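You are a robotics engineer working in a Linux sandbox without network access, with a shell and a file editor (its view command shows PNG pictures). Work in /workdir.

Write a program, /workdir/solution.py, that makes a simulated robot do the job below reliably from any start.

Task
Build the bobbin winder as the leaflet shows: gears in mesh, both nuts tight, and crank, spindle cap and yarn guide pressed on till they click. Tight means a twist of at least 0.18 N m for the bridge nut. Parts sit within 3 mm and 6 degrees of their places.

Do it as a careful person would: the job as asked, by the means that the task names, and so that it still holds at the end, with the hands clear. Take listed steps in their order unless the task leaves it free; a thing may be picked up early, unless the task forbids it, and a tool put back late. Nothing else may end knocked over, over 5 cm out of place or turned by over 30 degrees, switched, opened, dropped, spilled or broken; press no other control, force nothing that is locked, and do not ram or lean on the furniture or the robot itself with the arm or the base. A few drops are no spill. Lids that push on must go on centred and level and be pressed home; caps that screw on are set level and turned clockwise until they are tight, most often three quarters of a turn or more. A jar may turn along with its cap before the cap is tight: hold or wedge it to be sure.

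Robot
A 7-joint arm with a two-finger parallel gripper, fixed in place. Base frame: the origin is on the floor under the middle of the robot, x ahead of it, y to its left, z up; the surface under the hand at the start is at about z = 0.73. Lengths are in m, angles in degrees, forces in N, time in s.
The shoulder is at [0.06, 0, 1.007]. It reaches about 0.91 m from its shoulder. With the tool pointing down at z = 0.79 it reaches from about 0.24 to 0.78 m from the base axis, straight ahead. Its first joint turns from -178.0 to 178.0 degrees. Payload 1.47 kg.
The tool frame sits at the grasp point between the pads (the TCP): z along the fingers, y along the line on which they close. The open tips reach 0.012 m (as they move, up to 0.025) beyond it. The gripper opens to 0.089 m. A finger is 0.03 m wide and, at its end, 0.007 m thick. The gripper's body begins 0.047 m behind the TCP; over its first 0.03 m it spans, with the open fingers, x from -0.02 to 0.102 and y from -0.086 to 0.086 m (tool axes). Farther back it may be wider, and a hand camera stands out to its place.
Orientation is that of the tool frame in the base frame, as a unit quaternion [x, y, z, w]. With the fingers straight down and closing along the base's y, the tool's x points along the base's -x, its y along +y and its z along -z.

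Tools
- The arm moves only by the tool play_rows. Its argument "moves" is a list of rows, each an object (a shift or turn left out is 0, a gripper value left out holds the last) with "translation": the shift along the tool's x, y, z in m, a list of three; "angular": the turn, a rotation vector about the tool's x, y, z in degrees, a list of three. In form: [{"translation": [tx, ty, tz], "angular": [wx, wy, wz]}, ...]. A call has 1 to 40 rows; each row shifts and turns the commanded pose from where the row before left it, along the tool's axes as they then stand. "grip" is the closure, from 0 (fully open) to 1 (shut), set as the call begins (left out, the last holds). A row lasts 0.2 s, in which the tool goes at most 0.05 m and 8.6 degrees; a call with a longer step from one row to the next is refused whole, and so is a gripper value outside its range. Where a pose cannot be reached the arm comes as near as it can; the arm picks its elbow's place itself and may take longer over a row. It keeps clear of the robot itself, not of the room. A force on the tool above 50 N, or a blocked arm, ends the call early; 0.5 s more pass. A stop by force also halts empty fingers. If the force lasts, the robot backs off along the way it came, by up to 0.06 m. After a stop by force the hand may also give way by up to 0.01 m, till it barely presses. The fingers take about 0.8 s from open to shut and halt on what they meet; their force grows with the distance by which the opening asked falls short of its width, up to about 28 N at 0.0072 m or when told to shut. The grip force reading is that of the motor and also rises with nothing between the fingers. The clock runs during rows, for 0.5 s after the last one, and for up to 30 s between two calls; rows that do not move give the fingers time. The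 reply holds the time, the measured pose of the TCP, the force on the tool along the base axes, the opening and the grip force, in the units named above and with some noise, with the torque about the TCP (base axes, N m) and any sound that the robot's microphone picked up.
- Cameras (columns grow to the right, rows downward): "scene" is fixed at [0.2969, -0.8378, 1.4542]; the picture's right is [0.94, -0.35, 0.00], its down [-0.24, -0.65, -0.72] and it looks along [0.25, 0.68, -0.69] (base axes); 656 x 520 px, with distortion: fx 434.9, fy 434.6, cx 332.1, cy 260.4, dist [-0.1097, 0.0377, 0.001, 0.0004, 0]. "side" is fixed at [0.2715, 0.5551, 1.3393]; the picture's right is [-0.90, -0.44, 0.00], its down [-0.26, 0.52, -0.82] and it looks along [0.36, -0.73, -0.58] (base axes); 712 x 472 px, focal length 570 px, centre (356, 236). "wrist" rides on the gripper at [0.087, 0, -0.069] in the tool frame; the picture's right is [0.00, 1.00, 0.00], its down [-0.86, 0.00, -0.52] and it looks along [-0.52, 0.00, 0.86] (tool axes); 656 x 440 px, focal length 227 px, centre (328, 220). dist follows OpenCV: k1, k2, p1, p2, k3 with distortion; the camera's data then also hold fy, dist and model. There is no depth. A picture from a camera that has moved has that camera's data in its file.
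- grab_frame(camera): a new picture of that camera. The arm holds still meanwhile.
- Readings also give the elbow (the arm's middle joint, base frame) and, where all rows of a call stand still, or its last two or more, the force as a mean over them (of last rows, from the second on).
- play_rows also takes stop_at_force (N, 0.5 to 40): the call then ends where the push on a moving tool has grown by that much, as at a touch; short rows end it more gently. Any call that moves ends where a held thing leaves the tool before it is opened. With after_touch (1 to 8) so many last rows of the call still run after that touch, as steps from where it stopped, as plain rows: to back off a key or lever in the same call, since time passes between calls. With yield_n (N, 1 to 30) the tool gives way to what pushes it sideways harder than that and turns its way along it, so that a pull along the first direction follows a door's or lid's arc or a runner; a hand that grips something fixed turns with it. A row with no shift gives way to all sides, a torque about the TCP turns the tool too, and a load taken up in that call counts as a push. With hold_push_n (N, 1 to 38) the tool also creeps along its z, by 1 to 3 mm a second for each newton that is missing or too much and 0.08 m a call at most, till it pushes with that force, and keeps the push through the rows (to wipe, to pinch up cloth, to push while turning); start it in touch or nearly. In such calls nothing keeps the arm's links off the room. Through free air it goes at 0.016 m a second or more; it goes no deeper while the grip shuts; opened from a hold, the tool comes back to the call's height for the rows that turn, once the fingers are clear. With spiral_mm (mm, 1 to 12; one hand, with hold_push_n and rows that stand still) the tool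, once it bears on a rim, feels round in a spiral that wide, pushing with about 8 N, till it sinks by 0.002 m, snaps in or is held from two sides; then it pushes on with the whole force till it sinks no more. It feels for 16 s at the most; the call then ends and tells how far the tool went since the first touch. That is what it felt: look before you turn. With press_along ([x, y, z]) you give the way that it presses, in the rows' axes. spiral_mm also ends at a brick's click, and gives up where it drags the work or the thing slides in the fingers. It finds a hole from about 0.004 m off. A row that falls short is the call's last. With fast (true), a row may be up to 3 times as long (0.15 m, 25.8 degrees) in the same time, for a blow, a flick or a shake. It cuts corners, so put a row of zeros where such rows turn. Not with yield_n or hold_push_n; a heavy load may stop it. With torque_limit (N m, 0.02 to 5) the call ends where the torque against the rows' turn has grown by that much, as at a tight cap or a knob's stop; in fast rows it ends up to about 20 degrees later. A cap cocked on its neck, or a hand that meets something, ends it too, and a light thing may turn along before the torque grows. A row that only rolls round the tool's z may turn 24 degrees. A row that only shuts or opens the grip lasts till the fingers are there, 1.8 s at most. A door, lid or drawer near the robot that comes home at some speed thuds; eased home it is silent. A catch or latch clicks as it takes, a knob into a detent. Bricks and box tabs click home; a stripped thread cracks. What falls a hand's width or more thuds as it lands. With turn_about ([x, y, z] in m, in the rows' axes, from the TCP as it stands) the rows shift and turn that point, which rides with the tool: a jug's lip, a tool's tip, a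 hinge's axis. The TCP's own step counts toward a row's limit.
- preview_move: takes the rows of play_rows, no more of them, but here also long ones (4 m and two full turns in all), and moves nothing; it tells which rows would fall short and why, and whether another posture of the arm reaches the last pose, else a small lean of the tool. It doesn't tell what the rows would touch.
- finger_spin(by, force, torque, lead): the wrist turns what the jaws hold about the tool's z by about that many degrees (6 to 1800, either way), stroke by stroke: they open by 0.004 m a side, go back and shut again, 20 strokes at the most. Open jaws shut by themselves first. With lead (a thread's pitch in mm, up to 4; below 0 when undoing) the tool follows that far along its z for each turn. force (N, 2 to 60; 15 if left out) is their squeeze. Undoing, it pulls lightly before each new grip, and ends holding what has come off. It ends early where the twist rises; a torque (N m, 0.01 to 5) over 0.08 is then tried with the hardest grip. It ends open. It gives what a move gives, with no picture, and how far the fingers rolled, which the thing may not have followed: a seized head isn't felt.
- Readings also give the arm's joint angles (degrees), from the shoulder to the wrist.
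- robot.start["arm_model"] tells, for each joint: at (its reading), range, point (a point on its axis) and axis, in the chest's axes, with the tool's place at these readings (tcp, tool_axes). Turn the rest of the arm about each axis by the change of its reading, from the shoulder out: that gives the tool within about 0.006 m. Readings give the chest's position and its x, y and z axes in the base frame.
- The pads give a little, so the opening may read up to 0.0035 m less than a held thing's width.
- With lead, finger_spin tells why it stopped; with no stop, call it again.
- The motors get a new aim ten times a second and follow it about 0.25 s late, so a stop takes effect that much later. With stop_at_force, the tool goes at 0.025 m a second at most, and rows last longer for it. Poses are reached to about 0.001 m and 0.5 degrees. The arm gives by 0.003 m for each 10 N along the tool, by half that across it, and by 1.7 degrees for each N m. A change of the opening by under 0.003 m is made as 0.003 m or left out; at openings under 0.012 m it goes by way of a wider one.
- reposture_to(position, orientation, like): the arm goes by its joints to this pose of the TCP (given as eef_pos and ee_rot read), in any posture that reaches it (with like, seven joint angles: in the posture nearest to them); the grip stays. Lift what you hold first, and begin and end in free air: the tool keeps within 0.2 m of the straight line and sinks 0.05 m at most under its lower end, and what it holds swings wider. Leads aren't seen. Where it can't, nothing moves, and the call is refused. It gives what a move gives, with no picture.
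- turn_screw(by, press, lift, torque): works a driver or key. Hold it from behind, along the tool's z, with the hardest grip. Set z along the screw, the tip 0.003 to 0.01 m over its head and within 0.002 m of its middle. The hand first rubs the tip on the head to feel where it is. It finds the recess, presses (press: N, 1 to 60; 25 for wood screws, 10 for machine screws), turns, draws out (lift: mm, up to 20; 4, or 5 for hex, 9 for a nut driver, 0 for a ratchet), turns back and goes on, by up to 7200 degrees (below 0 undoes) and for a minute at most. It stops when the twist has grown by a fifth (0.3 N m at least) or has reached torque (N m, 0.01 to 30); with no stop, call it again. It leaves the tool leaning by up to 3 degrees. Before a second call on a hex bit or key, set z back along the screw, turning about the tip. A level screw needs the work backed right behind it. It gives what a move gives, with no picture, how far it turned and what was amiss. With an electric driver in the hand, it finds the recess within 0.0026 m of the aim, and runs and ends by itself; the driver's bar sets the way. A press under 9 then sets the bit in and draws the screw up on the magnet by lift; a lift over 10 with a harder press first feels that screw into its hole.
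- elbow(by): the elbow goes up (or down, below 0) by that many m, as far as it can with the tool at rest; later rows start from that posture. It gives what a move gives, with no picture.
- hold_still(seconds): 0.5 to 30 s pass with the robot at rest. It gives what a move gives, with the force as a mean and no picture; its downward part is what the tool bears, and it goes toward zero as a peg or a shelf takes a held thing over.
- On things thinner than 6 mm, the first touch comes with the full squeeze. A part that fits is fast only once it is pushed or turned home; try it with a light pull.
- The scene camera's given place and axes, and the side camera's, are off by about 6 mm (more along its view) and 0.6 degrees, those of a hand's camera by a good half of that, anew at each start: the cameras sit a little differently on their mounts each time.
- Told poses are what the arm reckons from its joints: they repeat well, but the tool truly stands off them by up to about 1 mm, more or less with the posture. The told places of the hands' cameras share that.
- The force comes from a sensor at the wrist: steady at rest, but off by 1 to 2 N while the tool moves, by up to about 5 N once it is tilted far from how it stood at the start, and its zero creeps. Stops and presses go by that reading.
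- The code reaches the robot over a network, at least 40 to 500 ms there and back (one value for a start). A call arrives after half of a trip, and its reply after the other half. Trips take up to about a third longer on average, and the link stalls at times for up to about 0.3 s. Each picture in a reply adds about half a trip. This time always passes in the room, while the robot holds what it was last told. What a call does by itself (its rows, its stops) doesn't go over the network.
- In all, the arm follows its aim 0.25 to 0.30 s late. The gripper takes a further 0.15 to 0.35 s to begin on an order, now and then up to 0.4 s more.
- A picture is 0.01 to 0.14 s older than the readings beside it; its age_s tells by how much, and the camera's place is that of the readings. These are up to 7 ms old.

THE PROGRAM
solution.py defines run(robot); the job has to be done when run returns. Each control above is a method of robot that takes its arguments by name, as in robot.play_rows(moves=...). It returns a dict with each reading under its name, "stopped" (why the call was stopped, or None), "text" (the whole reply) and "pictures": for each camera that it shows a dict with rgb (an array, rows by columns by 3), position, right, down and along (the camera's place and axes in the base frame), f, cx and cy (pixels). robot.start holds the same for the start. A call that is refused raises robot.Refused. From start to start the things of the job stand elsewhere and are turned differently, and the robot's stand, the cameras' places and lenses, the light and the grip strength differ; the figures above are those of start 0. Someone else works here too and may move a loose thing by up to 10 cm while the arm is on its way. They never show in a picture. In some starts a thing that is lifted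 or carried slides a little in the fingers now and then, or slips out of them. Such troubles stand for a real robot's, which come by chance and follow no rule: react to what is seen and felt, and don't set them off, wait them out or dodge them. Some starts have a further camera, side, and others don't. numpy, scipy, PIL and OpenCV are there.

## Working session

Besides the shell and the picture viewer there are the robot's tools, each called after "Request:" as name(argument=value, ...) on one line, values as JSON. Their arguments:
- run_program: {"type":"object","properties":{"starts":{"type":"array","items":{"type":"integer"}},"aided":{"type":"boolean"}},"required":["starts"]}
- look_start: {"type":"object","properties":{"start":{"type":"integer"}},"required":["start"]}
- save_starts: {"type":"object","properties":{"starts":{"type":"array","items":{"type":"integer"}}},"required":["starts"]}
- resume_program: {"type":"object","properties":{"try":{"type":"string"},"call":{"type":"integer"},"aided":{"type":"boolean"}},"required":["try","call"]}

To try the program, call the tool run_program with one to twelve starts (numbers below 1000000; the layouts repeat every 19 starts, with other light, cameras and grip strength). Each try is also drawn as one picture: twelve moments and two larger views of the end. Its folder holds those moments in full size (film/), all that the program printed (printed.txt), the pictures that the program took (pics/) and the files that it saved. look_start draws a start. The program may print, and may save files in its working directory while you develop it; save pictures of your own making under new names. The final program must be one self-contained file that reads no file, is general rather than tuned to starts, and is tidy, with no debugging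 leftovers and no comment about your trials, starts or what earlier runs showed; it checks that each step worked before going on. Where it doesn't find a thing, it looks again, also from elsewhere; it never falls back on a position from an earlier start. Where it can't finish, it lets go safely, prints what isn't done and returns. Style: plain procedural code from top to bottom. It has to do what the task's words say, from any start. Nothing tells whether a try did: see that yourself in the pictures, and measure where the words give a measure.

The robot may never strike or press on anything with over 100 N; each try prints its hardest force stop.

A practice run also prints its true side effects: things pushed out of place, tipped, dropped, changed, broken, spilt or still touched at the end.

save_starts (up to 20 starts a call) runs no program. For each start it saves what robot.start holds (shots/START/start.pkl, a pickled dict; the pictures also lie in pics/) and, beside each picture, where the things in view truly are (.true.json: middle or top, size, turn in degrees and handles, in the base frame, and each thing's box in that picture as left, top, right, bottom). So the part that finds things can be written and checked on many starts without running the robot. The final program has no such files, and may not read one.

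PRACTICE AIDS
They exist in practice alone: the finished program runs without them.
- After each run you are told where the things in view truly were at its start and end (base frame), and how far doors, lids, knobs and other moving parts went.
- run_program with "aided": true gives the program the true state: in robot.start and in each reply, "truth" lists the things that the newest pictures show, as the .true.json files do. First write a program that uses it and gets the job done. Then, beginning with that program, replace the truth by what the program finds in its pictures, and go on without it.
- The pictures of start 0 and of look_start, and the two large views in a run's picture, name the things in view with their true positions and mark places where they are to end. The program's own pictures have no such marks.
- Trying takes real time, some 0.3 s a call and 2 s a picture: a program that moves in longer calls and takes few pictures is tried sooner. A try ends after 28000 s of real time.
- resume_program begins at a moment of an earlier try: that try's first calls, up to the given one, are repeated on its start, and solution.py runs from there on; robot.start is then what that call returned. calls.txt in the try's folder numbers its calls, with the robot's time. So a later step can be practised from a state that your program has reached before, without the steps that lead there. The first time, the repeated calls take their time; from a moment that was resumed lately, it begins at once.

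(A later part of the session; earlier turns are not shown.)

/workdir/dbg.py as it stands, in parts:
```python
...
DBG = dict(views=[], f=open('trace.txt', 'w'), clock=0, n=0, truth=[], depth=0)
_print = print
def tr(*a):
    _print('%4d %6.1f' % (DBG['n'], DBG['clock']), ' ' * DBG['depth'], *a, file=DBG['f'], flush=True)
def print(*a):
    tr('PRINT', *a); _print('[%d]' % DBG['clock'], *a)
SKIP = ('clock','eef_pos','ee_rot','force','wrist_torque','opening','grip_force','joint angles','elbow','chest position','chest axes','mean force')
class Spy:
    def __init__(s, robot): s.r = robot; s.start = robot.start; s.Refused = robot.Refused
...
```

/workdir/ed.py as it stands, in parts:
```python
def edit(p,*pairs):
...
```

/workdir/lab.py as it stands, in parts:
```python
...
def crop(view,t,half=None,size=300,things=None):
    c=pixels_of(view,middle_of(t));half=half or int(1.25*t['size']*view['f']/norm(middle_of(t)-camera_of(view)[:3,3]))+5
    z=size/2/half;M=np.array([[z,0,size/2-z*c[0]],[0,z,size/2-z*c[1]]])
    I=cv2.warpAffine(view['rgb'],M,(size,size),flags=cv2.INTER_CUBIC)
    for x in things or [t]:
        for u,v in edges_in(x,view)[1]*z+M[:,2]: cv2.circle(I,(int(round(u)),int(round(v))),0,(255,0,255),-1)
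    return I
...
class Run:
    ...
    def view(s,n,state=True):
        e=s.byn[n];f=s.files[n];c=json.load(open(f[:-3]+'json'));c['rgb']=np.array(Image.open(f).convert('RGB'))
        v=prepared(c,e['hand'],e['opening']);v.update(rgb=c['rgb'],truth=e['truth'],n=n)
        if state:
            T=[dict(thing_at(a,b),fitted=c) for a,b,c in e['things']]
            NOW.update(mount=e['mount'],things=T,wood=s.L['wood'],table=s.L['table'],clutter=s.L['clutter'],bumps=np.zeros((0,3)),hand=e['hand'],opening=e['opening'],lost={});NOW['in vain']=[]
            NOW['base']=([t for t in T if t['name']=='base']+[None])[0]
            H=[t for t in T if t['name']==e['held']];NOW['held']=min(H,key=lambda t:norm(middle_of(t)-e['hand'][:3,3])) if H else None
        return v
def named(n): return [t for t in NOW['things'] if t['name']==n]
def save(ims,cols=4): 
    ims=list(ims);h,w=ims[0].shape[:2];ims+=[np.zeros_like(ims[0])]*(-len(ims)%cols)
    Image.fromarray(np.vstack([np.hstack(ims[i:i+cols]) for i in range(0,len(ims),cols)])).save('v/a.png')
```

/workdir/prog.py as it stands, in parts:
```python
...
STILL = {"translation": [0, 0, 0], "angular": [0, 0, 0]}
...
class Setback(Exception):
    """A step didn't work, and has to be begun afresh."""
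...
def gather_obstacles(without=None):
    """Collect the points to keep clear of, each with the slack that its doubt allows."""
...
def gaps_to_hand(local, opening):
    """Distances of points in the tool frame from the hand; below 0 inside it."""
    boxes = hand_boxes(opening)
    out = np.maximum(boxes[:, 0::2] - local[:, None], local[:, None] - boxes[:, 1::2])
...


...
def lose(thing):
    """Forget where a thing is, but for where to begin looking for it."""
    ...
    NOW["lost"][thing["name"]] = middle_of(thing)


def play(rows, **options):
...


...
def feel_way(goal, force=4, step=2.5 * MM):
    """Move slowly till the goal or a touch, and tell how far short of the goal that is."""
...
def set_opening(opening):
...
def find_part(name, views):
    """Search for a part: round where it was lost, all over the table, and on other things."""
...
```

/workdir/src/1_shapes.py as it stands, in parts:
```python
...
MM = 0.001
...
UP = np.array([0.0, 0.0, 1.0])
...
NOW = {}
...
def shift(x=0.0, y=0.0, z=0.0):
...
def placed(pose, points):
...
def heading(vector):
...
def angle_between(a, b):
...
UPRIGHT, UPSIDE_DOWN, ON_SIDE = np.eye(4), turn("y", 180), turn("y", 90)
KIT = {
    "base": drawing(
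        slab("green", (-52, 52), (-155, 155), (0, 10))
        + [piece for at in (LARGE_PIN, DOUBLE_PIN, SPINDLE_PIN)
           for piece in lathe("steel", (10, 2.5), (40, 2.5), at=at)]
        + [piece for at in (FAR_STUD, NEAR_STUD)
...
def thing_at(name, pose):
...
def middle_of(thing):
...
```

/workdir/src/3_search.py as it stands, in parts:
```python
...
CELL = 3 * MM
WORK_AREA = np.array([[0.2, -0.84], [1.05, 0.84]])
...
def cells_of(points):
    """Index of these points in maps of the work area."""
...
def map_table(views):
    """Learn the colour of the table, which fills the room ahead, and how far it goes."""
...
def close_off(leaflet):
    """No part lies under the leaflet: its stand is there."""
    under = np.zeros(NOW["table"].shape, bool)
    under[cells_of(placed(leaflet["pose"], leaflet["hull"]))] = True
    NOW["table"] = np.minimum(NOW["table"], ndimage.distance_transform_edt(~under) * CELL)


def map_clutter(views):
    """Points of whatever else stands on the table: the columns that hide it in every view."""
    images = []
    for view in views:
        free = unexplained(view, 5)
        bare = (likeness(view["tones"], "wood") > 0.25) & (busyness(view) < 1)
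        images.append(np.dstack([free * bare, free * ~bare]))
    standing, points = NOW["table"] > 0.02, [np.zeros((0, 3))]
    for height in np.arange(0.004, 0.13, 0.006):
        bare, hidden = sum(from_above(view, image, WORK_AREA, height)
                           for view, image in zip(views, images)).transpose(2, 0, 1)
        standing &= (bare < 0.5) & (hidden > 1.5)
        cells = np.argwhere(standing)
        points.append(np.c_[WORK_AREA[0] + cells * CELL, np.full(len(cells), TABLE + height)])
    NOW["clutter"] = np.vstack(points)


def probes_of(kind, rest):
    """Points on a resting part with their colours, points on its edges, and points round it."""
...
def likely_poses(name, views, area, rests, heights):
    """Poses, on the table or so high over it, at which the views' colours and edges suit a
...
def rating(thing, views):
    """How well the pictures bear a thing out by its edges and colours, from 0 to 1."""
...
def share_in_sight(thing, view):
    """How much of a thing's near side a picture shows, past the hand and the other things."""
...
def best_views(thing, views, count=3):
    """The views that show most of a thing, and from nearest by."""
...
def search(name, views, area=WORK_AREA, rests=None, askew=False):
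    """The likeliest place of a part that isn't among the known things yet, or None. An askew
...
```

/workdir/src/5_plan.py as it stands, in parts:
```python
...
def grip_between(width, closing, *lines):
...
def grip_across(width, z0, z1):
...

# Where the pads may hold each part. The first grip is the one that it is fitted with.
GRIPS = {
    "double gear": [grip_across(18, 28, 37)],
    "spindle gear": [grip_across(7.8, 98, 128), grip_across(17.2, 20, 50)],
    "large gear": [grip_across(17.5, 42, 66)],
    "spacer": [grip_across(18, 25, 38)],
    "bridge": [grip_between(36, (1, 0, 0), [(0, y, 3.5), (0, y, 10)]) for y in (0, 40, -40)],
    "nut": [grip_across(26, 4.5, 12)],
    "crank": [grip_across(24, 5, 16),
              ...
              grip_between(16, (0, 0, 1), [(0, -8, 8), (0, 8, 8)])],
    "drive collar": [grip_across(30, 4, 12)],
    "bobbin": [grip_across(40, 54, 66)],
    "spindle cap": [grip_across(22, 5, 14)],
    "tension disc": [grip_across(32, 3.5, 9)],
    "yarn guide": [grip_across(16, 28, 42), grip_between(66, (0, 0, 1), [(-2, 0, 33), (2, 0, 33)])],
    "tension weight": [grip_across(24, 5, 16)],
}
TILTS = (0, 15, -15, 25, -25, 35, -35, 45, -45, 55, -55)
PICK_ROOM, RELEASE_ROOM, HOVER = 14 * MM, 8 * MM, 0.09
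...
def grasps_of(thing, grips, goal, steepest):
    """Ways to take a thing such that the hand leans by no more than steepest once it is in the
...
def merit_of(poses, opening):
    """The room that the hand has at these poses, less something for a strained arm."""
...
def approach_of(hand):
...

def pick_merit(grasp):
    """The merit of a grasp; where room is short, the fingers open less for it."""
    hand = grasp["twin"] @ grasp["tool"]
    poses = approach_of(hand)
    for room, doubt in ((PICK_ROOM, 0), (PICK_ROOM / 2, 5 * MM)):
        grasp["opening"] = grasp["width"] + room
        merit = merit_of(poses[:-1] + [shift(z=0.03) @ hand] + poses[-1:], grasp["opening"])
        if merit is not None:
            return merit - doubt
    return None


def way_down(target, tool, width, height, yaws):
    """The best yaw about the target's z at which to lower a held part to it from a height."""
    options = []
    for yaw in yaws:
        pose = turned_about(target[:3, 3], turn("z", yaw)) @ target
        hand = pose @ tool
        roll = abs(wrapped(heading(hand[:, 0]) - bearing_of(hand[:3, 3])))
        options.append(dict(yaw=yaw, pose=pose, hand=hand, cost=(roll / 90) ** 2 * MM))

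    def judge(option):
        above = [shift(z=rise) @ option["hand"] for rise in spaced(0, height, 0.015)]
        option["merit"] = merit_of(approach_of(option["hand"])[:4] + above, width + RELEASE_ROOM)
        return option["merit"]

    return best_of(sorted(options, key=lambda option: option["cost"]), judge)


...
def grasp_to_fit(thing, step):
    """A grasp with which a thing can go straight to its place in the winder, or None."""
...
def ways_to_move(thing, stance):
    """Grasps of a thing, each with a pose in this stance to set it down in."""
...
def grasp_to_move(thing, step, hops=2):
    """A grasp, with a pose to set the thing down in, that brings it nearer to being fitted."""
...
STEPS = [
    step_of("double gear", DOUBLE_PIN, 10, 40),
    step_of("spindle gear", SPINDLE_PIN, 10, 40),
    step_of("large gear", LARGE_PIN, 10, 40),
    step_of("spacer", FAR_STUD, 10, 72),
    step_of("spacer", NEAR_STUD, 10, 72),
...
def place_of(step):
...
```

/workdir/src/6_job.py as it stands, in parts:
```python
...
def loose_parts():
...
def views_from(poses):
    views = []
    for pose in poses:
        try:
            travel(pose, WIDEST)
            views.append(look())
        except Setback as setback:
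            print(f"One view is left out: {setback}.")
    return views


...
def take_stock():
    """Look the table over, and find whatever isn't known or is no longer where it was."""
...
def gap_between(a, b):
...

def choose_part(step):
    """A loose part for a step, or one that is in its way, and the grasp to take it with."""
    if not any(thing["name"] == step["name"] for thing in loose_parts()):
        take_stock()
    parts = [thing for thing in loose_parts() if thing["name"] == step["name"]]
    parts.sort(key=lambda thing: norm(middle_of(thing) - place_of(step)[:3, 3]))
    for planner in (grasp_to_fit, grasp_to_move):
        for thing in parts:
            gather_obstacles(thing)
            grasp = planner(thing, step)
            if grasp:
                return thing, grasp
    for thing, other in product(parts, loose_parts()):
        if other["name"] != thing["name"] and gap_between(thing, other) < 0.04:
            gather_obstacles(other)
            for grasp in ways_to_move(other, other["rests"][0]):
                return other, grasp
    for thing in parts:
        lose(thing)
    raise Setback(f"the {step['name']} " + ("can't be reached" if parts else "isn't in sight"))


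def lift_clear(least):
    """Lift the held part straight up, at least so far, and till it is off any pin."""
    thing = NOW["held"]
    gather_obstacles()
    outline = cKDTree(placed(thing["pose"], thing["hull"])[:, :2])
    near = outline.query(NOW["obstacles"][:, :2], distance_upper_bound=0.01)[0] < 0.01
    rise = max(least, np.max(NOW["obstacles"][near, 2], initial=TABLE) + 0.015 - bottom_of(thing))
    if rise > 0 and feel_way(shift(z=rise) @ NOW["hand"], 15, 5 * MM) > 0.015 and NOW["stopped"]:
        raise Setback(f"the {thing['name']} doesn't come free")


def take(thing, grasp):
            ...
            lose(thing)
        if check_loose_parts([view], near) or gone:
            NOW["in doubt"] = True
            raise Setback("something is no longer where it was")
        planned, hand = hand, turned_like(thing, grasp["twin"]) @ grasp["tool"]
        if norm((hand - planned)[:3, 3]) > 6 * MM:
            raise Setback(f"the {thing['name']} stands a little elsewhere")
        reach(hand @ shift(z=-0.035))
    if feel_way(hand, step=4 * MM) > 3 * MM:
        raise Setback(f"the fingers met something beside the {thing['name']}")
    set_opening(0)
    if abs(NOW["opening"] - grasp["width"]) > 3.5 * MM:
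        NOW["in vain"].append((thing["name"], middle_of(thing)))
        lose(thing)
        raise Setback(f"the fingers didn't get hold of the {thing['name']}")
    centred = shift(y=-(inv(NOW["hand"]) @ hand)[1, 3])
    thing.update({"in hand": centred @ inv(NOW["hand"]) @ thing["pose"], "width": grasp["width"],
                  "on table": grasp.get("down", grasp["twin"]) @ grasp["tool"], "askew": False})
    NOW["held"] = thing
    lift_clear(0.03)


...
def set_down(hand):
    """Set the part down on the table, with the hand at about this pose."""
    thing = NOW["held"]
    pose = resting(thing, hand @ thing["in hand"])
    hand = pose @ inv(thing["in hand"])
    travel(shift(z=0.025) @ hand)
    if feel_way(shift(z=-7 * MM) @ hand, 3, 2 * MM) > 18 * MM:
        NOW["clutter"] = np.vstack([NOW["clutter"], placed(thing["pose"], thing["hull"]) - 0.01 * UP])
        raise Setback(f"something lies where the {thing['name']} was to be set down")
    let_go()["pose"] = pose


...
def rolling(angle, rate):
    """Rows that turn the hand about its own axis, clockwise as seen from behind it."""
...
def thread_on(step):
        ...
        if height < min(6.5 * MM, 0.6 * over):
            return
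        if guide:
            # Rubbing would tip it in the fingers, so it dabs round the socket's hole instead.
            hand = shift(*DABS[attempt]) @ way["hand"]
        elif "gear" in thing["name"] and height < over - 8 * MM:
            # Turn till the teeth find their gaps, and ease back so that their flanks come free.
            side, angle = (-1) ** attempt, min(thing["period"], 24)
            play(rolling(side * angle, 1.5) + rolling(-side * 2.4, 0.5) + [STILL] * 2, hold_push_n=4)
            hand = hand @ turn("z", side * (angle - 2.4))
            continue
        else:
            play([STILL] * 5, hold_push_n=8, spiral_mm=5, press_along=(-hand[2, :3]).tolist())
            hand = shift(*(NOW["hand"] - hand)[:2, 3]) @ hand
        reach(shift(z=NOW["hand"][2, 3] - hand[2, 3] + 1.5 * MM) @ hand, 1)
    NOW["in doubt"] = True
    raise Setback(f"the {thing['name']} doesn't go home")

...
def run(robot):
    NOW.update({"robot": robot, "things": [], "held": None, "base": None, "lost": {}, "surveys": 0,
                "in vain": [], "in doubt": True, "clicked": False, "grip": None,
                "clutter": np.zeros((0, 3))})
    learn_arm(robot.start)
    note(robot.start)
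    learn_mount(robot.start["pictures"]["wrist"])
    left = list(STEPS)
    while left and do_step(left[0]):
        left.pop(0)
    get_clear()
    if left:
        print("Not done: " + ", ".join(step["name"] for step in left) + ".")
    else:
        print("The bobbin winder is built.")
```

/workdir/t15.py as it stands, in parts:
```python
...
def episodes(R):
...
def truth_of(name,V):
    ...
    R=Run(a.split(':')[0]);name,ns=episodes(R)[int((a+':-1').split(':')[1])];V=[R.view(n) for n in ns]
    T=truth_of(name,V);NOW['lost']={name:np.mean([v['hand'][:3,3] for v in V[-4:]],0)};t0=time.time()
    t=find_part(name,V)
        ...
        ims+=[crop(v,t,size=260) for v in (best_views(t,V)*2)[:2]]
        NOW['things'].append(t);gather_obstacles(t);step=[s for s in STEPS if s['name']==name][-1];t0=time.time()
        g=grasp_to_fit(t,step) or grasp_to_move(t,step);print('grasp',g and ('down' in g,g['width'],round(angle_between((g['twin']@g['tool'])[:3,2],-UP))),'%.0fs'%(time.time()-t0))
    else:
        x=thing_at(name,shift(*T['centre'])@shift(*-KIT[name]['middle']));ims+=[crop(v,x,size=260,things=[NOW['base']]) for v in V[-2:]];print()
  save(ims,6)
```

View /workdir/v/a.png

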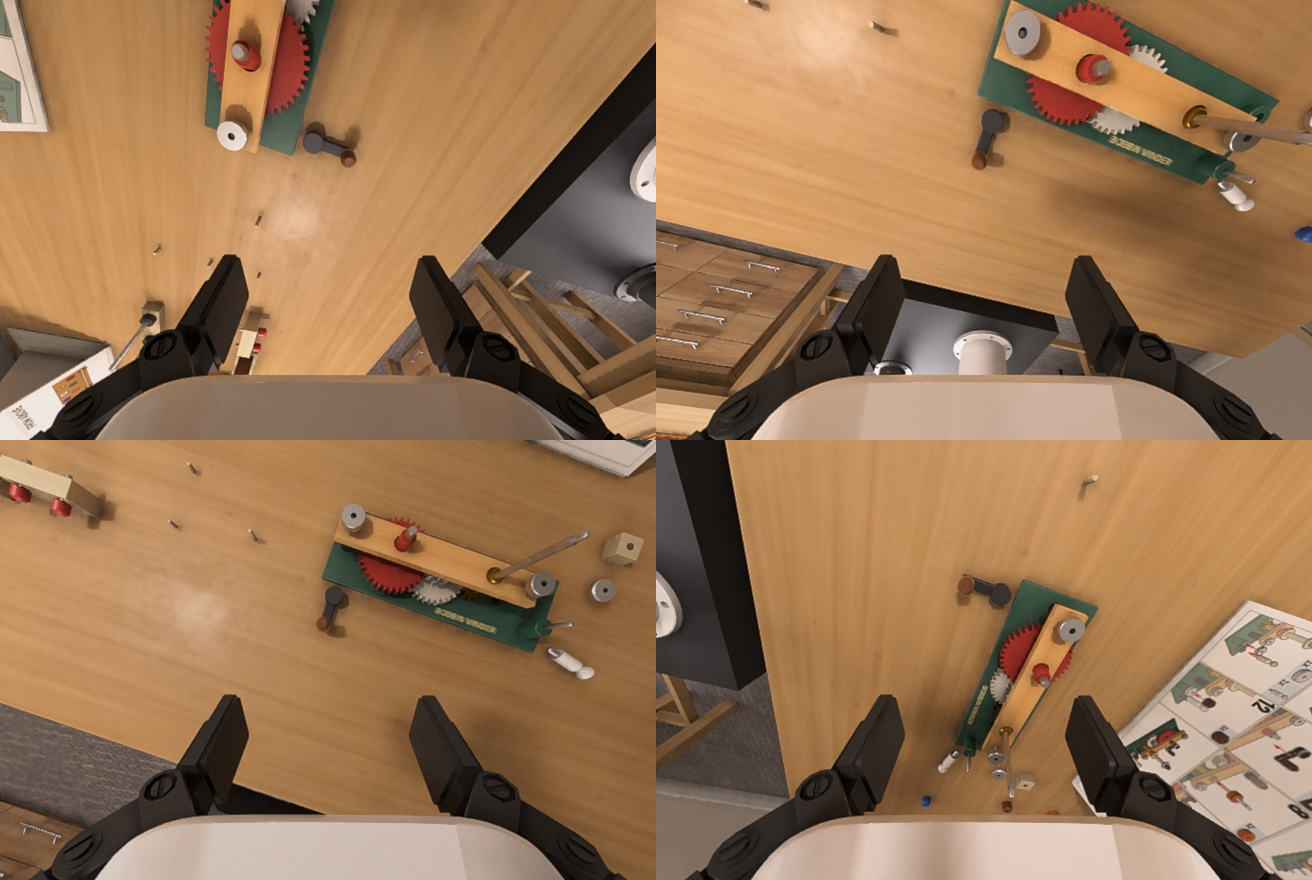

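```bash
cd /workdir && export OMP_NUM_THREADS=1 OPENBLAS_NUM_THREADS=1 && cat > t16.py <<'E'
from t15 import *
a=sys.argv[1]
R=Run(a.split(':')[0]);name,ns=episodes(R)[int((a+':-1').split(':')[1])];V=[R.view(n) for n in ns]
NOW['lost']={name:np.mean([v['hand'][:3,3] for v in V[-4:]],0)}
t=find_part(name,V);NOW['things'].append(t);gather_obstacles(t);step=[s for s in STEPS if s['name']==name][-1]
print(middle_of(t),heading(t['pose'][:,0]),'base',middle_of(NOW['base']))
c=NOW['clutter'];d=norm(c[:,:2]-middle_of(t)[:2],axis=1);print('clutter near',(d<.08).sum());q=(placed(inv(t['pose']),c[d<.08])*1e3).round()
print(q.min(0),q.max(0)); print(q[q[:,2]>12].astype(int).tolist())
def hd(h): return 'az %d tilt %d' % (heading(h[:, 0]), angle_between(h[:3, 2], -UP) * np.sign(h[2, 0] + 1e-9))
for g in grasps_of(t,GRIPS[name],UPRIGHT,1)[:4]:
    hand=g['twin']@g['tool'];L=placed(inv(hand),NOW['obstacles']);G=gaps_to_hand(L,g['width']+.007)+NOW['slack'];k=G.argmin()
    print(hd(hand),(g['tool'][:3,3]*1e3).round(1),round(G[k]*1e3,1),(placed(inv(t['pose']),NOW['obstacles'][k])*1e3).round(),NOW['slack'][k])
E
timeout 550 python t16.py 026_start59
```

```text
[0.4724 0.1411 0.75  ] 179.3542201965273 base [0.563  0.0104 0.7657]
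clutter near 71
[-7. 18.  4.] [56. 33. 22.]
[[53, 18, 16], [50, 24, 16], [50, 18, 16], [38, 30, 16], [35, 27, 16], [5, 21, 16], [2, 21, 16], [-1, 21, 16], [-4, 21, 16], [-7, 21, 16], [-4, 21, 22], [-7, 21, 22]]
az 0 tilt 0 [ 0.   0.  27.5] -2.4 [ 5. 21. 16.] 0.003
az 89 tilt 0 [20.8  0.  29.5] -0.6 [-57.  -5.  70.] 0.0
az -90 tilt 0 [20.8  0.  29.5] -0.6 [-57.  -5.  70.] 0.0
az 179 tilt 0 [ 0.   0.  27.5] -2.4 [ 5. 21. 16.] 0.003
```

```bash
cd /workdir && export OMP_NUM_THREADS=1 OPENBLAS_NUM_THREADS=1 && cat > t.py <<'E'
from t15 import *
R=Run('026_start52');name,ns=episodes(R)[1];V=[R.view(n) for n in ns]
T=truth_of(name,V);x=thing_at(name,shift(*T['centre'])@shift(*-KIT[name]['middle']))
L=named('leaflet')[0];print(L['pose'][:3,3],T['centre'],NOW['table'][cells_of(np.array(T['centre']))])
save([crop(v,x,half=50,size=330,things=[L]) for v in V[-4:]],4)
E
python t.py
```

```text
[0.7711 0.1963 0.7302] [0.756, 0.115, 0.739] 0.018000000000000002
```

View /workdir/v/a.png

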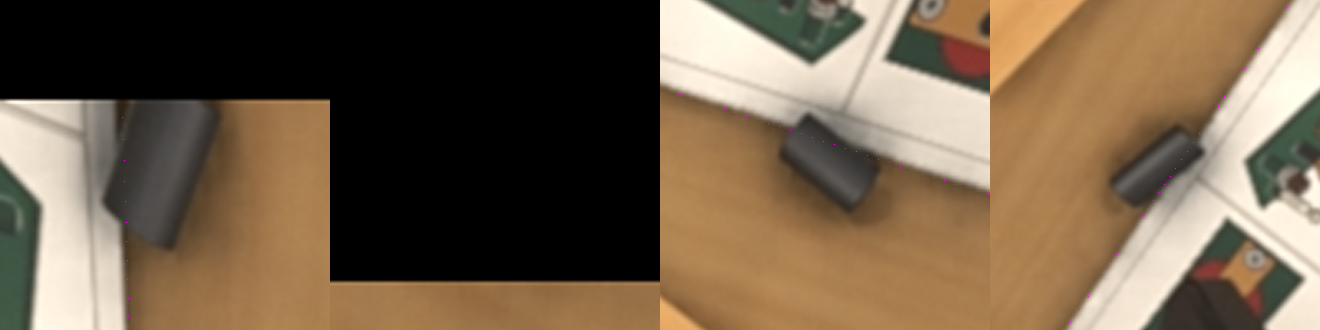

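```bash
cd /workdir && export OMP_NUM_THREADS=1 OPENBLAS_NUM_THREADS=1 && cat > t.py <<'E'
from ed import edit
edit('src/3_search.py',
'''    NOW["table"] = np.minimum(NOW["table"], ndimage.distance_transform_edt(~under) * CELL)''',
'''    NOW["table"] = np.minimum(NOW["table"], ndimage.distance_transform_edt(~under) * CELL + 0.012)''',
'''NOW["table"] > 0.02, [np.zeros((0, 3))]''','''NOW["table"] > 0.03, [np.zeros((0, 3))]''')
edit('src/5_plan.py',
'''# Where the pads may hold each part.''',
'''def grip_along(length):
    return grip_between(length, (0, 0, 1), [(-2, 0, length / 2), (2, 0, length / 2)])


# Where the pads may hold each part.''',
'"spacer": [grip_across(18, 25, 38)]','"spacer": [grip_across(18, 25, 38), grip_along(38)]',
'"nut": [grip_across(26, 4.5, 12)]','"nut": [grip_across(26, 4.5, 12), grip_along(12)]',
'[grip_across(30, 4, 12)]','[grip_across(30, 4, 12), grip_along(12)]',
'[grip_across(40, 54, 66)]','[grip_across(40, 54, 66), grip_along(66)]',
'[grip_across(22, 5, 14)]','[grip_across(22, 5, 14), grip_along(18)]',
'grip_between(66, (0, 0, 1), [(-2, 0, 33), (2, 0, 33)])','grip_along(66)',
'[grip_across(24, 5, 16)],\n}','[grip_across(24, 5, 16), grip_along(18)],\n}',
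('def pick_merit','def way_down'),
'''def pick_merit(grasp):
    """The merit of a grasp, less if one like it has failed before. Where room is short, the
    fingers open less for it."""
    hand = grasp["twin"] @ grasp["tool"]
    poses = approach_of(hand)
    failures = sum(norm((hand - other)[:3, 3]) < 0.012 and abs(hand[:3, 1] @ other[:3, 1]) > 0.85
                   for other in NOW["failed grasps"])
    for room, doubt in ((PICK_ROOM, 0), (PICK_ROOM / 2, 5 * MM)):
        grasp["opening"] = grasp["width"] + room
        merit = merit_of(poses[:-1] + [shift(z=0.03) @ hand] + poses[-1:], grasp["opening"])
        if merit is not None:
            return merit - doubt - 8 * MM * failures
    return None


''')
edit('src/6_job.py',
('def choose_part','def lift_clear'),
'''def first_grasp(parts, step):
    for planner, thing in product((grasp_to_fit, grasp_to_move), parts):
        gather_obstacles(thing)
        grasp = planner(thing, step)
        if grasp:
            return thing, grasp
    return None


def choose_part(step):
    """A loose part for a step, or one that is in its way, and the grasp to take it with."""
    if not any(thing["name"] == step["name"] for thing in loose_parts()):
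        take_stock()
    parts = [thing for thing in loose_parts() if thing["name"] == step["name"]]
    parts.sort(key=lambda thing: norm(middle_of(thing) - place_of(step)[:3, 3]))
    if choice := first_grasp(parts, step):
        return choice
    # What looks like clutter close by may be a mere shadow, and the fingers go in by feel.
    for thing in parts:
        gaps = cKDTree(placed(thing["pose"], thing["hull"])).query(NOW["clutter"])[0]
        NOW["clutter"] = NOW["clutter"][gaps > 0.035]
    if choice := first_grasp(parts, step):
        return choice
    for thing, other in product(parts, loose_parts()):
        if other["name"] != thing["name"] and gap_between(thing, other) < 0.04:
            gather_obstacles(other)
            for grasp in ways_to_move(other, other["rests"][0]):
                return other, grasp
    for thing in parts:
        lose(thing)
    raise Setback(f"the {step['name']} " + ("can't be reached" if parts else "isn't in sight"))


''',
'''    if feel_way(hand, step=4 * MM) > 3 * MM:
        raise Setback(f"the fingers met something beside the {thing['name']}")
    set_opening(0)
    if abs(NOW["opening"] - grasp["width"]) > 3.5 * MM:
''','''    if feel_way(hand, step=4 * MM) > 3 * MM:
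        NOW["failed grasps"].append(hand)
        raise Setback(f"the fingers met something beside the {thing['name']}")
    set_opening(0)
    if abs(NOW["opening"] - grasp["width"]) > 3.5 * MM:
        NOW["failed grasps"].append(hand)
''',
'''        NOW["clutter"] = np.vstack([NOW["clutter"], placed(thing["pose"], thing["hull"]) - 0.01 * UP])
''','''        under = placed(thing["pose"], thing["hull"]) - 0.01 * UP
        NOW["clutter"] = np.vstack([NOW["clutter"], under])
''',
'''            play(rolling(side * angle, 1.5) + rolling(-side * 2.4, 0.5) + [STILL] * 2, hold_push_n=4)
''','''            rows = rolling(side * angle, 1.5) + rolling(-side * 2.4, 0.5) + [STILL] * 2
            play(rows, hold_push_n=4)
''',
'''        except Setback as setback:
            print(f"Beginning again: {setback}.")
''','''        except Exception as setback:
            print(f"Beginning again: {setback}.")
''',
'''        except Setback as setback:
            print(f"While getting clear: {setback}.")
''','''        except Exception as setback:
            print(f"While getting clear: {setback}.")
''',
'''"in vain": [], "in doubt": True, "clicked": False, "grip": None,
                "clutter": np.zeros((0, 3))})''','''"in vain": [], "failed grasps": [], "in doubt": True, "clicked": False,
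                "grip": None, "clutter": np.zeros((0, 3))})''')
edit('dbg.py',"""    tr('PRINT', *a); _print('[%d]' % DBG['clock'], *a)""",
"""    tr('PRINT', *a); _print('[%d]' % DBG['clock'], *a)
    import sys
    if sys.exc_info()[0] not in (None, Setback) and 'Traceback' not in str(a): tr('CRASH', traceback.format_exc()[-900:])""")
edit('lab.py',"NOW['in vain']=[]","NOW['in vain']=[];NOW['failed grasps']=[]")
edit('t15.py',"""gather_obstacles(t);step=[s for s in STEPS if s['name']==name][-1];t0=time.time()
        g=grasp_to_fit(t,step) or grasp_to_move(t,step);print('grasp',""","""step=[s for s in STEPS if s['name']==name][-1];t0=time.time()
        NOW['things']=[dict(x,fitted=True) if x['name']==name and x is not t else x for x in NOW['things']]
        try: o,g=choose_part(step)
        except Setback: o=g=None
        print('grasp',o and o['name'],""",
"T=truth_of(name,V);NOW['lost']","NOW['table']=np.where(NOW['table']<.05,NOW['table']+.012,NOW['table']);T=truth_of(name,V);NOW['lost']")
E
python t.py && awk 'length>100{print FILENAME": "FNR}' src/*.py; timeout 550 python t15.py 026_start59 026_start52 026_start52:0 026_start52:1 026_start56 026_start57 026_start58 026_start60 026_start64 026_start69
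```

```text
026_start59 crank true [-91. 131.  20.] 0 found ('0.68', False, array([0., 0., 0.]), 0) 2s grasp crank (True, 0.024, 15) 3s
026_start52 bridge true [75. 34.  5.] 0 found ('0.87', False, array([-0., -1.,  0.]), 0) 3s grasp None None 5s
026_start52:0 spacer true [193. -94.   9.] 90 found ('0.66', False, array([ 1., -0., -0.]), 90) 4s grasp None None 2s
026_start52:1 spacer true [193. -94.   9.] 90 found ('0.61', False, array([ 2., -1., -0.]), 90) 4s grasp None None 2s
026_start56 double gear true [-69.  85.  26.] 11 found ('0.72', True, array([ 1., -0., -0.]), 11) 32s grasp double gear (True, 0.018000000000000002, 15) 2s
026_start57 double gear true [75. 79. 28.] 0 found ('0.64', True, array([ 0., -0.,  1.]), 0) 35s grasp double gear (True, 0.018000000000000002, 0) 2s
026_start58 spindle gear true [-109.  -14.   70.] 0 found ('0.56', False, array([ 1., -0.,  0.]), 0) 20s grasp spindle gear (False, 0.0078, 0) 0s
026_start60 spindle gear true [ 56. 134.  15.] 94 found ('0.63', True, array([ 1., -0., -2.]), 95) 31s grasp spindle gear (True, 0.0172, 0) 1s
026_start64 spindle gear true [-42. 124.  18.] 98 found ('0.66', True, array([-0.,  1., -2.]), 98) 31s grasp spindle gear (True, 0.0172, 0) 1s
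026_start69 large gear true [-50.  85.  47.] 34 found ('0.62', True, array([ 1., -1.,  1.]), 33) 27s grasp large gear (True, 0.0175, 15) 0s
```

```bash
cd /workdir && export OMP_NUM_THREADS=1 OPENBLAS_NUM_THREADS=1 && cat t12.py t13.py; (python t12.py 0 2 > v/t12a.txt 2>&1 & python t12.py 1 2 > v/t12b.txt 2>&1; wait); tail -n 3 v/t12a.txt v/t12b.txt | cut -c1-300; python t13.py | cut -c1-220
```

```text
# offline search regression: python t12.py k n [names]
from lab import *
runs=sorted(d for p in('019_','024_','025_') for d in glob.glob('runs/'+p+'*') if os.path.exists(d+'/log.pkl'))
k,n=int(sys.argv[1]),int(sys.argv[2]);only=sys.argv[3].split(',') if len(sys.argv)>3 else None
_r=rating;CAND=[]
_settle=settle
def settle(t,v,*a,**kw):
    _settle(t,v,*a,**kw);S=[edge_support(t,x) for x in v];CAND.append((t,_r(t,v),np.average([s[0] for s in S],weights=[s[1]+1e-9 for s in S]) if S else 0))
import lab;lab.settle=settle;out=[]
for d in runs[k::n]:
    R=Run(d);ns=sorted(R.byn);V=[R.view(x) for x in ns[:13]];R.view(ns[13])
    NOW['things']=[t for t in NOW['things'] if t['name'] in('base','leaflet')];NOW['table']=R.L['table']
    T=[t for v in V for t in v['truth']];line_=[]
    for name in missing():
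        if only and name not in only+['leaflet']: continue
        CAND.clear();t=search(name,V,rests=KIT[name]['rests'][:2 if name=='crank' else 1])
        if name=='leaflet':
            if t: NOW['things'].append(t);close_off(t)
            line_.append('leaflet %.2f'%t['rating'] if t else 'NO LEAFLET');continue
        err=lambda t:min([norm(middle_of(t)-x['centre']) for x in T if NAMES.get(x['name'],x['name'])==name]+[9])
        for c,r,s in CAND: out.append((d[5:],name,err(c),r,s,t is not None and c['pose'] is t['pose']))
        if t: NOW['things'].append(t)
        if not t or err(t)>.005: line_.append('%s %s'%(name,t and '%.2f/%.0fmm'%(t['rating'],err(t)*1e3)))
    print(d[5:],line_,flush=True)
pickle.dump(out,open('v/cand%d.pkl'%k,'wb'))
import pickle,numpy as np
C=pickle.load(open('v/cand0.pkl','rb'))+pickle.load(open('v/cand1.pkl','rb'))
for n in dict.fromkeys(c[1] for c in C):
    M=[]
    for r in dict.fromkeys(c[0] for c in C):
        T=[c[3] for c in C if c[0]==r and c[1]==n and c[2]<.005 and c[5]];F=[c for c in C if c[0]==r and c[1]==n and c[2]>.005]
        if T and F: f=max(F,key=lambda c:c[3]);M.append((round(float(min(T)-f[3]),2),r[-2:],round(float(min(T)),2),int(f[2]*1e3)))
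    print('%-15s'%n,sorted(M)[:5])
==> v/t12a.txt <==
025_start47 ['leaflet 0.45']
025_start49 ['leaflet 0.46']
025_start51 ['NO LEAFLET']

==> v/t12b.txt <==
025_start46 ['NO LEAFLET']
025_start48 ['NO LEAFLET']
025_start50 ['leaflet 0.40', 'bobbin None']
bridge          [(0.06, '40', 0.82, 21), (0.08, '45', 0.84, 20), (0.09, '36', 0.76, 21), (0.09, '51', 0.9, 21), (0.1, '19', 0.83, 21)]
large gear      []
double gear     [(0.15, '50', 0.57, 527), (0.21, '19', 0.56, 522), (0.21, '45', 0.59, 151), (0.21, '47', 0.62, 500), (0.22, '42', 0.63, 676)]
spindle gear    [(0.26, '20', 0.51, 611)]
crank           [(-0.01, '30', 0.6, 738), (0.04, '25', 0.66, 954), (0.11, '24', 0.58, 1102), (0.15, '49', 0.6, 743), (0.18, '43', 0.61, 1125)]
yarn guide      [(-0.05, '36', 0.57, 1033), (0.06, '32', 0.68, 858), (0.07, '35', 0.68, 805), (0.09, '51', 0.7, 871), (0.1, '45', 0.61, 267)]
bobbin          [(0.37, '35', 0.71, 1255), (0.41, '23', 0.72, 1341), (0.41, '42', 0.73, 1343), (0.44, '28', 0.79, 1017), (0.46, '20', 0.75, 1189)]
spacer          [(0.23, '49', 0.61, 154), (0.27, '50', 0.69, 77), (0.28, '19', 0.72, 468), (0.29, '36', 0.72, 241), (0.29, '44', 0.66, 220)]
drive collar    [(0.42, '34', 0.78, 1029), (0.47, '30', 0.81, 788), (0.48, '44', 0.83, 1078), (0.48, '49', 0.81, 782), (0.49, '25', 0.83, 1083)]
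tension disc    [(0.09, '50', 0.65, 472), (0.13, '36', 0.67, 731), (0.16, '51', 0.72, 1054), (0.17, '27', 0.75, 618), (0.18, '22', 0.71, 1021)]
nut             [(0.02, '50', 0.64, 446), (0.09, '42', 0.63, 948), (0.11, '22', 0.66, 1037), (0.14, '29', 0.67, 449), (0.14, '44', 0.67, 1013)]
tension weight  [(0.23, '24', 0.69, 965), (0.24, '25', 0.67, 958), (0.24, '45', 0.76, 1179), (0.26, '30', 0.67, 1203), (0.26, '49', 0.72, 1209)]
spindle cap     [(0.36, '49', 0.71, 137), (0.39, '44', 0.74, 333), (0.45, '47', 0.73, 430), (0.51, '50', 0.71, 407)]
```

```bash
cd /workdir && cat v/t12a.txt v/t12b.txt | cut -c1-200; grep -n "def credit" -A 10 src/3_search.py
```

```text
019_start19 []
019_start21 []
019_start23 []
024_start25 []
024_start28 []
024_start30 []
024_start34 []
024_start36 []
025_start41 ['NO LEAFLET']
025_start43 ['NO LEAFLET']
025_start45 ['NO LEAFLET']
025_start47 ['leaflet 0.45']
025_start49 ['leaflet 0.46']
025_start51 ['NO LEAFLET']
019_start20 []
019_start22 []
019_start24 []
024_start27 []
024_start29 []
024_start32 []
024_start35 []
025_start40 ['leaflet 0.38']
025_start42 ['leaflet 0.44']
025_start44 ['leaflet 0.42']
025_start46 ['NO LEAFLET']
025_start48 ['NO LEAFLET']
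025_start50 ['leaflet 0.40', 'bobbin None']
266:def credit(thing, views):
267-    """A candidate's rating, less something if few views show it, if it lies far from the base
268-    plate, or if the fingers have felt for it there in vain."""
269-    shown = min(1, sum(share_in_sight(thing, view) for view in views) / 1.8)
270-    off = norm(middle_of(thing) - middle_of(NOW["base"] or thing))
271-    in_vain = sum(name == thing["name"] and norm(middle_of(thing) - place) < thing["size"]
272-                  for name, place in NOW["in vain"])
273-    return rating(thing, views) * shown ** 0.4 * min(1, 1.5 - 0.8 * off) * 0.75 ** in_vain
274-
275-
276-def search(name, views, area=WORK_AREA, rests=None, askew=False):
```

```bash
cd /workdir && export OMP_NUM_THREADS=1 OPENBLAS_NUM_THREADS=1 && cat > t.py <<'E'
from lab import *
import lab
_c=credit
def credit(t,v):
    r=_c(t,v);print('   ',t['name'],middle_of(t).round(3),'rating %.2f'%rating(t,v),'shown',[round(float(share_in_sight(t,x)),2) for x in v],'off %.2f'%norm(middle_of(t)-middle_of(NOW['base'])),'credit %.2f'%r);return r
lab.credit=credit
for d,names in (('025_start41',['leaflet']),('025_start46',['leaflet']),('025_start50',['leaflet','bobbin'])):
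    R=Run(d);ns=sorted(R.byn);V=[R.view(x) for x in ns[:13]];R.view(ns[13]);print(d,[t['name'] for t in NOW['things']])
    NOW['things']=[t for t in NOW['things'] if t['name'] in('base','leaflet')];NOW['table']=R.L['table']
    for n in names:
        t=search(n,V,rests=KIT[n]['rests'][:1])
        if t: NOW['things'].append(t)
    print([ (x['name'],x['centre']) for x in V[5]['truth']+V[4]['truth']+V[8]['truth'] if 'bobbin' in x['name'] or 'leaf' in x['name']])
E
python t.py 2>&1 | cut -c1-220
```

```text
025_start41 ['base']
    leaflet [0.831 0.005 0.861] rating 0.30 shown [0.96, 0.52, 0.48] off 0.28 credit 0.30
    leaflet [ 0.824 -0.009  0.861] rating 0.30 shown [0.96, 0.53, 0.49] off 0.28 credit 0.30
    leaflet [0.788 0.009 0.861] rating 0.27 shown [0.96, 0.53, 0.57] off 0.24 credit 0.27
    leaflet [0.787 0.023 0.861] rating 0.28 shown [0.96, 0.6, 0.51] off 0.24 credit 0.28
    leaflet [0.847 0.054 0.861] rating 0.28 shown [0.93, 0.6, 0.35] off 0.30 credit 0.28
    leaflet [0.868 0.188 0.861] rating 0.35 shown [0.77, 0.63, 0.38] off 0.37 credit 0.35
    leaflet [ 0.826 -0.025  0.861] rating 0.31 shown [0.95, 0.57, 0.45] off 0.28 credit 0.31
    leaflet [ 0.836 -0.125  0.861] rating 0.27 shown [0.86, 0.69, 0.5] off 0.32 credit 0.27
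    leaflet [0.875 0.217 0.861] rating 0.37 shown [0.72, 0.62, 0.39] off 0.39 credit 0.36
    leaflet [ 0.793 -0.005  0.861] rating 0.24 shown [0.95, 0.54, 0.54] off 0.25 credit 0.24
[('wooden bobbin', [0.637, -0.295, 0.763]), ('wooden bobbin', [0.637, -0.295, 0.763]), ('wooden bobbin', [0.637, -0.295, 0.763])]
025_start46 ['base']
    leaflet [0.814 0.039 0.861] rating 0.30 shown [0.94, 0.53, 0.36] off 0.27 credit 0.30
    leaflet [0.833 0.054 0.861] rating 0.35 shown [0.91, 0.57, 0.32] off 0.29 credit 0.35
    leaflet [0.816 0.044 0.861] rating 0.38 shown [0.92, 0.58, 0.37] off 0.27 credit 0.38
    leaflet [0.83  0.004 0.861] rating 0.31 shown [0.95, 0.45, 0.41] off 0.28 credit 0.31
    leaflet [0.782 0.042 0.861] rating 0.29 shown [0.94, 0.59, 0.33] off 0.24 credit 0.29
    leaflet [ 0.217 -0.35   0.861] rating 0.48 shown [0.65] off 0.51 credit 0.32
    leaflet [0.818 0.004 0.861] rating 0.33 shown [0.93, 0.47, 0.46] off 0.27 credit 0.33
    leaflet [ 0.235 -0.348  0.861] rating 0.32 shown [0.73] off 0.49 credit 0.22
    leaflet [ 0.643 -0.587  0.861] rating 0.30 shown [0.68, 0.4] off 0.61 credit 0.24
    leaflet [0.805 0.015 0.861] rating 0.29 shown [0.93, 0.51, 0.44] off 0.26 credit 0.29
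[('wooden bobbin', [0.405, 0.01, 0.763]), ('wooden bobbin', [0.405, 0.01, 0.763]), ('wooden bobbin', [0.405, 0.01, 0.763])]
025_start50 ['base']
    leaflet [ 0.895 -0.143  0.861] rating 0.36 shown [0.82, 0.49] off 0.30 credit 0.32
    leaflet [ 0.864 -0.157  0.861] rating 0.39 shown [0.82, 0.66, 0.34] off 0.28 credit 0.39
    leaflet [0.901 0.116 0.861] rating 0.33 shown [0.69, 0.49, 0.31] off 0.37 credit 0.30
    leaflet [ 0.883 -0.191  0.861] rating 0.29 shown [0.77, 0.55, 0.38] off 0.30 credit 0.29
    leaflet [ 0.919 -0.281  0.861] rating 0.31 shown [0.5, 0.46, 0.48] off 0.37 credit 0.29
    leaflet [ 0.865 -0.174  0.861] rating 0.40 shown [0.8, 0.67, 0.37] off 0.28 credit 0.40
    leaflet [ 0.857 -0.048  0.861] rating 0.35 shown [0.91, 0.56, 0.39] off 0.26 credit 0.35
    leaflet [ 0.887 -0.267  0.861] rating 0.30 shown [0.68, 0.6, 0.53] off 0.34 credit 0.30
    leaflet [ 0.857 -0.13   0.861] rating 0.21 shown [0.86, 0.6, 0.31] off 0.26 credit 0.21
    leaflet [ 0.886 -0.122  0.861] rating 0.29 shown [0.84, 0.51] off 0.29 credit 0.26
    bobbin [ 0.819 -0.355  0.763] rating 0.72 shown [1.0, 1.0, 1.0] off 0.34 credit 0.72
    bobbin [0.758 0.747 0.763] rating 0.40 shown [0.7] off 0.85 credit 0.22
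    bobbin [0.759 0.716 0.763] rating 0.33 shown [0.84] off 0.82 credit 0.20
[('wooden bobbin', [0.818, -0.356, 0.763]), ('wooden bobbin', [0.818, -0.356, 0.763]), ('wooden bobbin', [0.818, -0.356, 0.763])]
```

```bash
cd /workdir && export OMP_NUM_THREADS=1 OPENBLAS_NUM_THREADS=1 && sed -i "s/NOW\['things'\]=\[t for t in NOW\['things'\] if t\['name'\] in('base','leaflet')\];NOW\['table'\]=R.L\['table'\]/NOW['things']=[t for t in NOW['things'] if t['name'] in('base',)];map_table(V[:9])/" t12.py && grep -n map_table t12.py && (python t12.py 0 2 > v/t12a.txt 2>&1 & python t12.py 1 2 > v/t12b.txt 2>&1; wait); cat v/t12a.txt v/t12b.txt | cut -c1-200 | paste - - -; python t13.py | cut -c1-150
```

```text
12:    NOW['things']=[t for t in NOW['things'] if t['name'] in('base',)];map_table(V[:9])
019_start19 ['leaflet 0.41']	019_start21 ['NO LEAFLET']	019_start23 ['leaflet 0.45', 'tension disc 0.45/476mm', 'nut 0.48/401mm']
024_start25 ['leaflet 0.38']	024_start28 ['leaflet 0.42', 'spindle gear None']	024_start30 ['NO LEAFLET']
024_start34 ['leaflet 0.41']	024_start36 ['NO LEAFLET']	025_start41 ['NO LEAFLET']
025_start43 ['NO LEAFLET']	025_start45 ['NO LEAFLET']	025_start47 ['leaflet 0.45']
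025_start49 ['leaflet 0.46']	025_start51 ['NO LEAFLET']	019_start20 ['NO LEAFLET']
019_start22 ['NO LEAFLET']	019_start24 ['leaflet 0.38']	024_start27 ['NO LEAFLET']
024_start29 ['NO LEAFLET']	024_start32 ['leaflet 0.41', 'spindle gear None']	024_start35 ['NO LEAFLET']
025_start40 ['leaflet 0.38']	025_start42 ['leaflet 0.44']	025_start44 ['leaflet 0.42']
025_start46 ['NO LEAFLET']	025_start48 ['NO LEAFLET']	025_start50 ['leaflet 0.40', 'bobbin None']
bridge          [(0.06, '40', 0.82, 21), (0.08, '45', 0.84, 20), (0.09, '36', 0.76, 21), (0.09, '51', 0.9, 21), (0.1, '19', 0.83, 21)]
large gear      []
double gear     [(0.13, '36', 0.53, 281), (0.15, '23', 0.59, 655), (0.15, '50', 0.58, 527), (0.2, '20', 0.59, 140), (0.21, '19', 0.56, 312)]
spindle gear    []
crank           [(-0.01, '30', 0.6, 738), (0.04, '25', 0.66, 954), (0.11, '24', 0.58, 1102), (0.15, '49', 0.6, 743), (0.18, '43', 0.61, 1125)]
yarn guide      [(0.03, '36', 0.57, 1032), (0.06, '32', 0.68, 858), (0.09, '51', 0.69, 871), (0.1, '45', 0.61, 267), (0.11, '19', 0.7, 11)]
bobbin          [(0.37, '35', 0.71, 1255), (0.41, '23', 0.72, 1341), (0.41, '42', 0.73, 1343), (0.42, '29', 0.76, 1103), (0.44, '28', 0.79, 1017)]
spacer          [(0.23, '49', 0.61, 154), (0.27, '50', 0.69, 77), (0.28, '19', 0.72, 468), (0.29, '36', 0.72, 241), (0.29, '44', 0.66, 220)]
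drive collar    [(0.42, '34', 0.78, 1029), (0.47, '30', 0.81, 788), (0.48, '44', 0.83, 1078), (0.48, '49', 0.81, 782), (0.49, '25', 0.83, 1083)]
tension disc    [(0.14, '40', 0.74, 587), (0.15, '32', 0.68, 1050), (0.15, '50', 0.66, 1021), (0.16, '51', 0.72, 1054), (0.18, '22', 0.71, 1021)]
nut             [(0.02, '50', 0.64, 446), (0.09, '42', 0.63, 948), (0.11, '23', 0.58, 400), (0.12, '40', 0.75, 713), (0.14, '22', 0.66, 999)]
tension weight  [(0.23, '24', 0.69, 965), (0.24, '25', 0.67, 958), (0.24, '45', 0.76, 1179), (0.25, '49', 0.72, 1209), (0.26, '30', 0.67, 1203)]
spindle cap     [(0.02, '25', 0.76, 340), (0.36, '30', 0.71, 135), (0.36, '49', 0.71, 137), (0.37, '32', 0.75, 586), (0.39, '44', 0.74, 333)]
```

```bash
cd /workdir && export OMP_NUM_THREADS=1 OPENBLAS_NUM_THREADS=1 && grep -h "SEARCH -> leaflet" runs/02[456]_*/trace.txt | cut -c1-110 | awk '{$1="";$2="";print}' | head -40; cat > t.py <<'E'
from lab import *
for d in ('024_start27','024_start30'):
    R=Run(d);ns=sorted(R.byn);V=[R.view(x) for x in ns[:13]];R.view(ns[13]);L=named('leaflet')[0]
    NOW['things']=[t for t in NOW['things'] if t['name'] in('base',)];map_table(V[:9])
    sh=best_views(L,V);print(d,middle_of(L),'rating %.2f credit %.2f'%(rating(L,sh),credit(L,sh)),'table',NOW['table'][cells_of(middle_of(L))])
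    sk,co,rim,ring=probes_of(KIT['leaflet'],KIT['leaflet']['rests'][0]);print(len(sk),len(rim),len(ring),ring.min(0),ring.max(0))
    for p in islice(likely_poses('leaflet',V,WORK_AREA,KIT['leaflet']['rests'],[0]),5): print('  ',middle_of(thing_at('leaflet',p)),heading(p[:,1]))
E
python t.py; diff <(sed -n '/^def probes_of/,/^def /p' src_024/3_search.py) <(sed -n '/^def probes_of/,/^def /p' src/3_search.py)
```

```text
  SEARCH -> leaflet 0.74 [0.8528 0.1108 0.8609] (52s)
  SEARCH -> leaflet 0.75 [0.8479 0.0478 0.8609] (166s)
  SEARCH -> leaflet 0.76 [0.8462 0.1028 0.8609] (77s)
  SEARCH -> leaflet 0.76 [ 0.8893 -0.0403 0.8609] (74s)
  SEARCH -> leaflet 0.79 [0.8295 0.0942 0.8609] (80s)
  SEARCH -> leaflet 0.80 [0.8524 0.0114 0.8609] (163s)
  SEARCH -> leaflet 0.75 [0.8828 0.114 0.8609] (169s)
  SEARCH -> leaflet 0.78 [0.8539 0.0113 0.8609] (51s)
  SEARCH -> leaflet 0.80 [0.8523 0.0105 0.8609] (53s)
  SEARCH -> leaflet 0.68 [0.8418 0.1971 0.8609] up 28 askew False (27s)
  SEARCH -> leaflet 0.66 [0.8396 0.0878 0.8609] up 28 askew False (23s)
  SEARCH -> leaflet 0.73 [ 0.8423 -0.1856 0.8609] up 28 askew False (30s)
  SEARCH -> leaflet 0.79 [0.8741 0.0074 0.8609] up 28 askew False (34s)
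  SEARCH -> leaflet 0.75 [0.8581 0.0228 0.8609] up 28 askew False (25s)
  SEARCH -> leaflet 0.72 [ 0.852 -0.0013 0.8609] up 28 askew False (6s)
  SEARCH -> leaflet 0.69 [0.8406 0.1346 0.8609] up 28 askew False (31s)
  SEARCH -> leaflet 0.64 [ 0.909 -0.0602 0.8609] up 28 askew False (24s)
024_start27 [0.8479 0.0478 0.8609] rating 0.75 credit 0.70 table 0.147
60 40 40 [-0.0781 -0.215   0.    ] [0.0761 0.215  0.    ]
   [0.806  0.042  0.8609] -79.5
   [0.83   0.054  0.8609] -88.5
   [0.824  0.054  0.8609] -91.50000000000001
   [0.83   0.006  0.8609] -70.5
   [0.791  0.048  0.8609] -91.50000000000001
024_start30 [0.8295 0.0942 0.8609] rating 0.79 credit 0.75 table 0.165
60 40 40 [-0.0781 -0.215   0.    ] [0.0761 0.215  0.    ]
   [0.809  0.093  0.8609] -82.50000000000001
   [0.788  0.09   0.8609] -82.50000000000001
   [0.776  0.069  0.8609] -85.50000000000001
   [0.776  0.051  0.8609] -85.50000000000001
   [0.854  0.327  0.8609] -106.5
12,13c12
<     foot = hull[hull[:, 2] < 25 * MM]
<     ring = lattice(*[spaced(foot[:, k].min() - 0.01, foot[:, k].max() + 0.01, 2 * MM)
---
>     ring = lattice(*[spaced(hull[:, k].min() - 0.01, hull[:, k].max() + 0.01, 2 * MM)
15c14
<     distance = cKDTree(foot[:, :2]).query(ring[:, :2])[0]
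---
>     distance = cKDTree(hull[:, :2]).query(ring[:, :2])[0]
17d15
<     ring = ring[~blocked(kind["solids"], placed(inv(rest), ring), above)]
21c19
< def likely_poses(name, views, area, rests, count):
---
> def odd_stances(kind):
```

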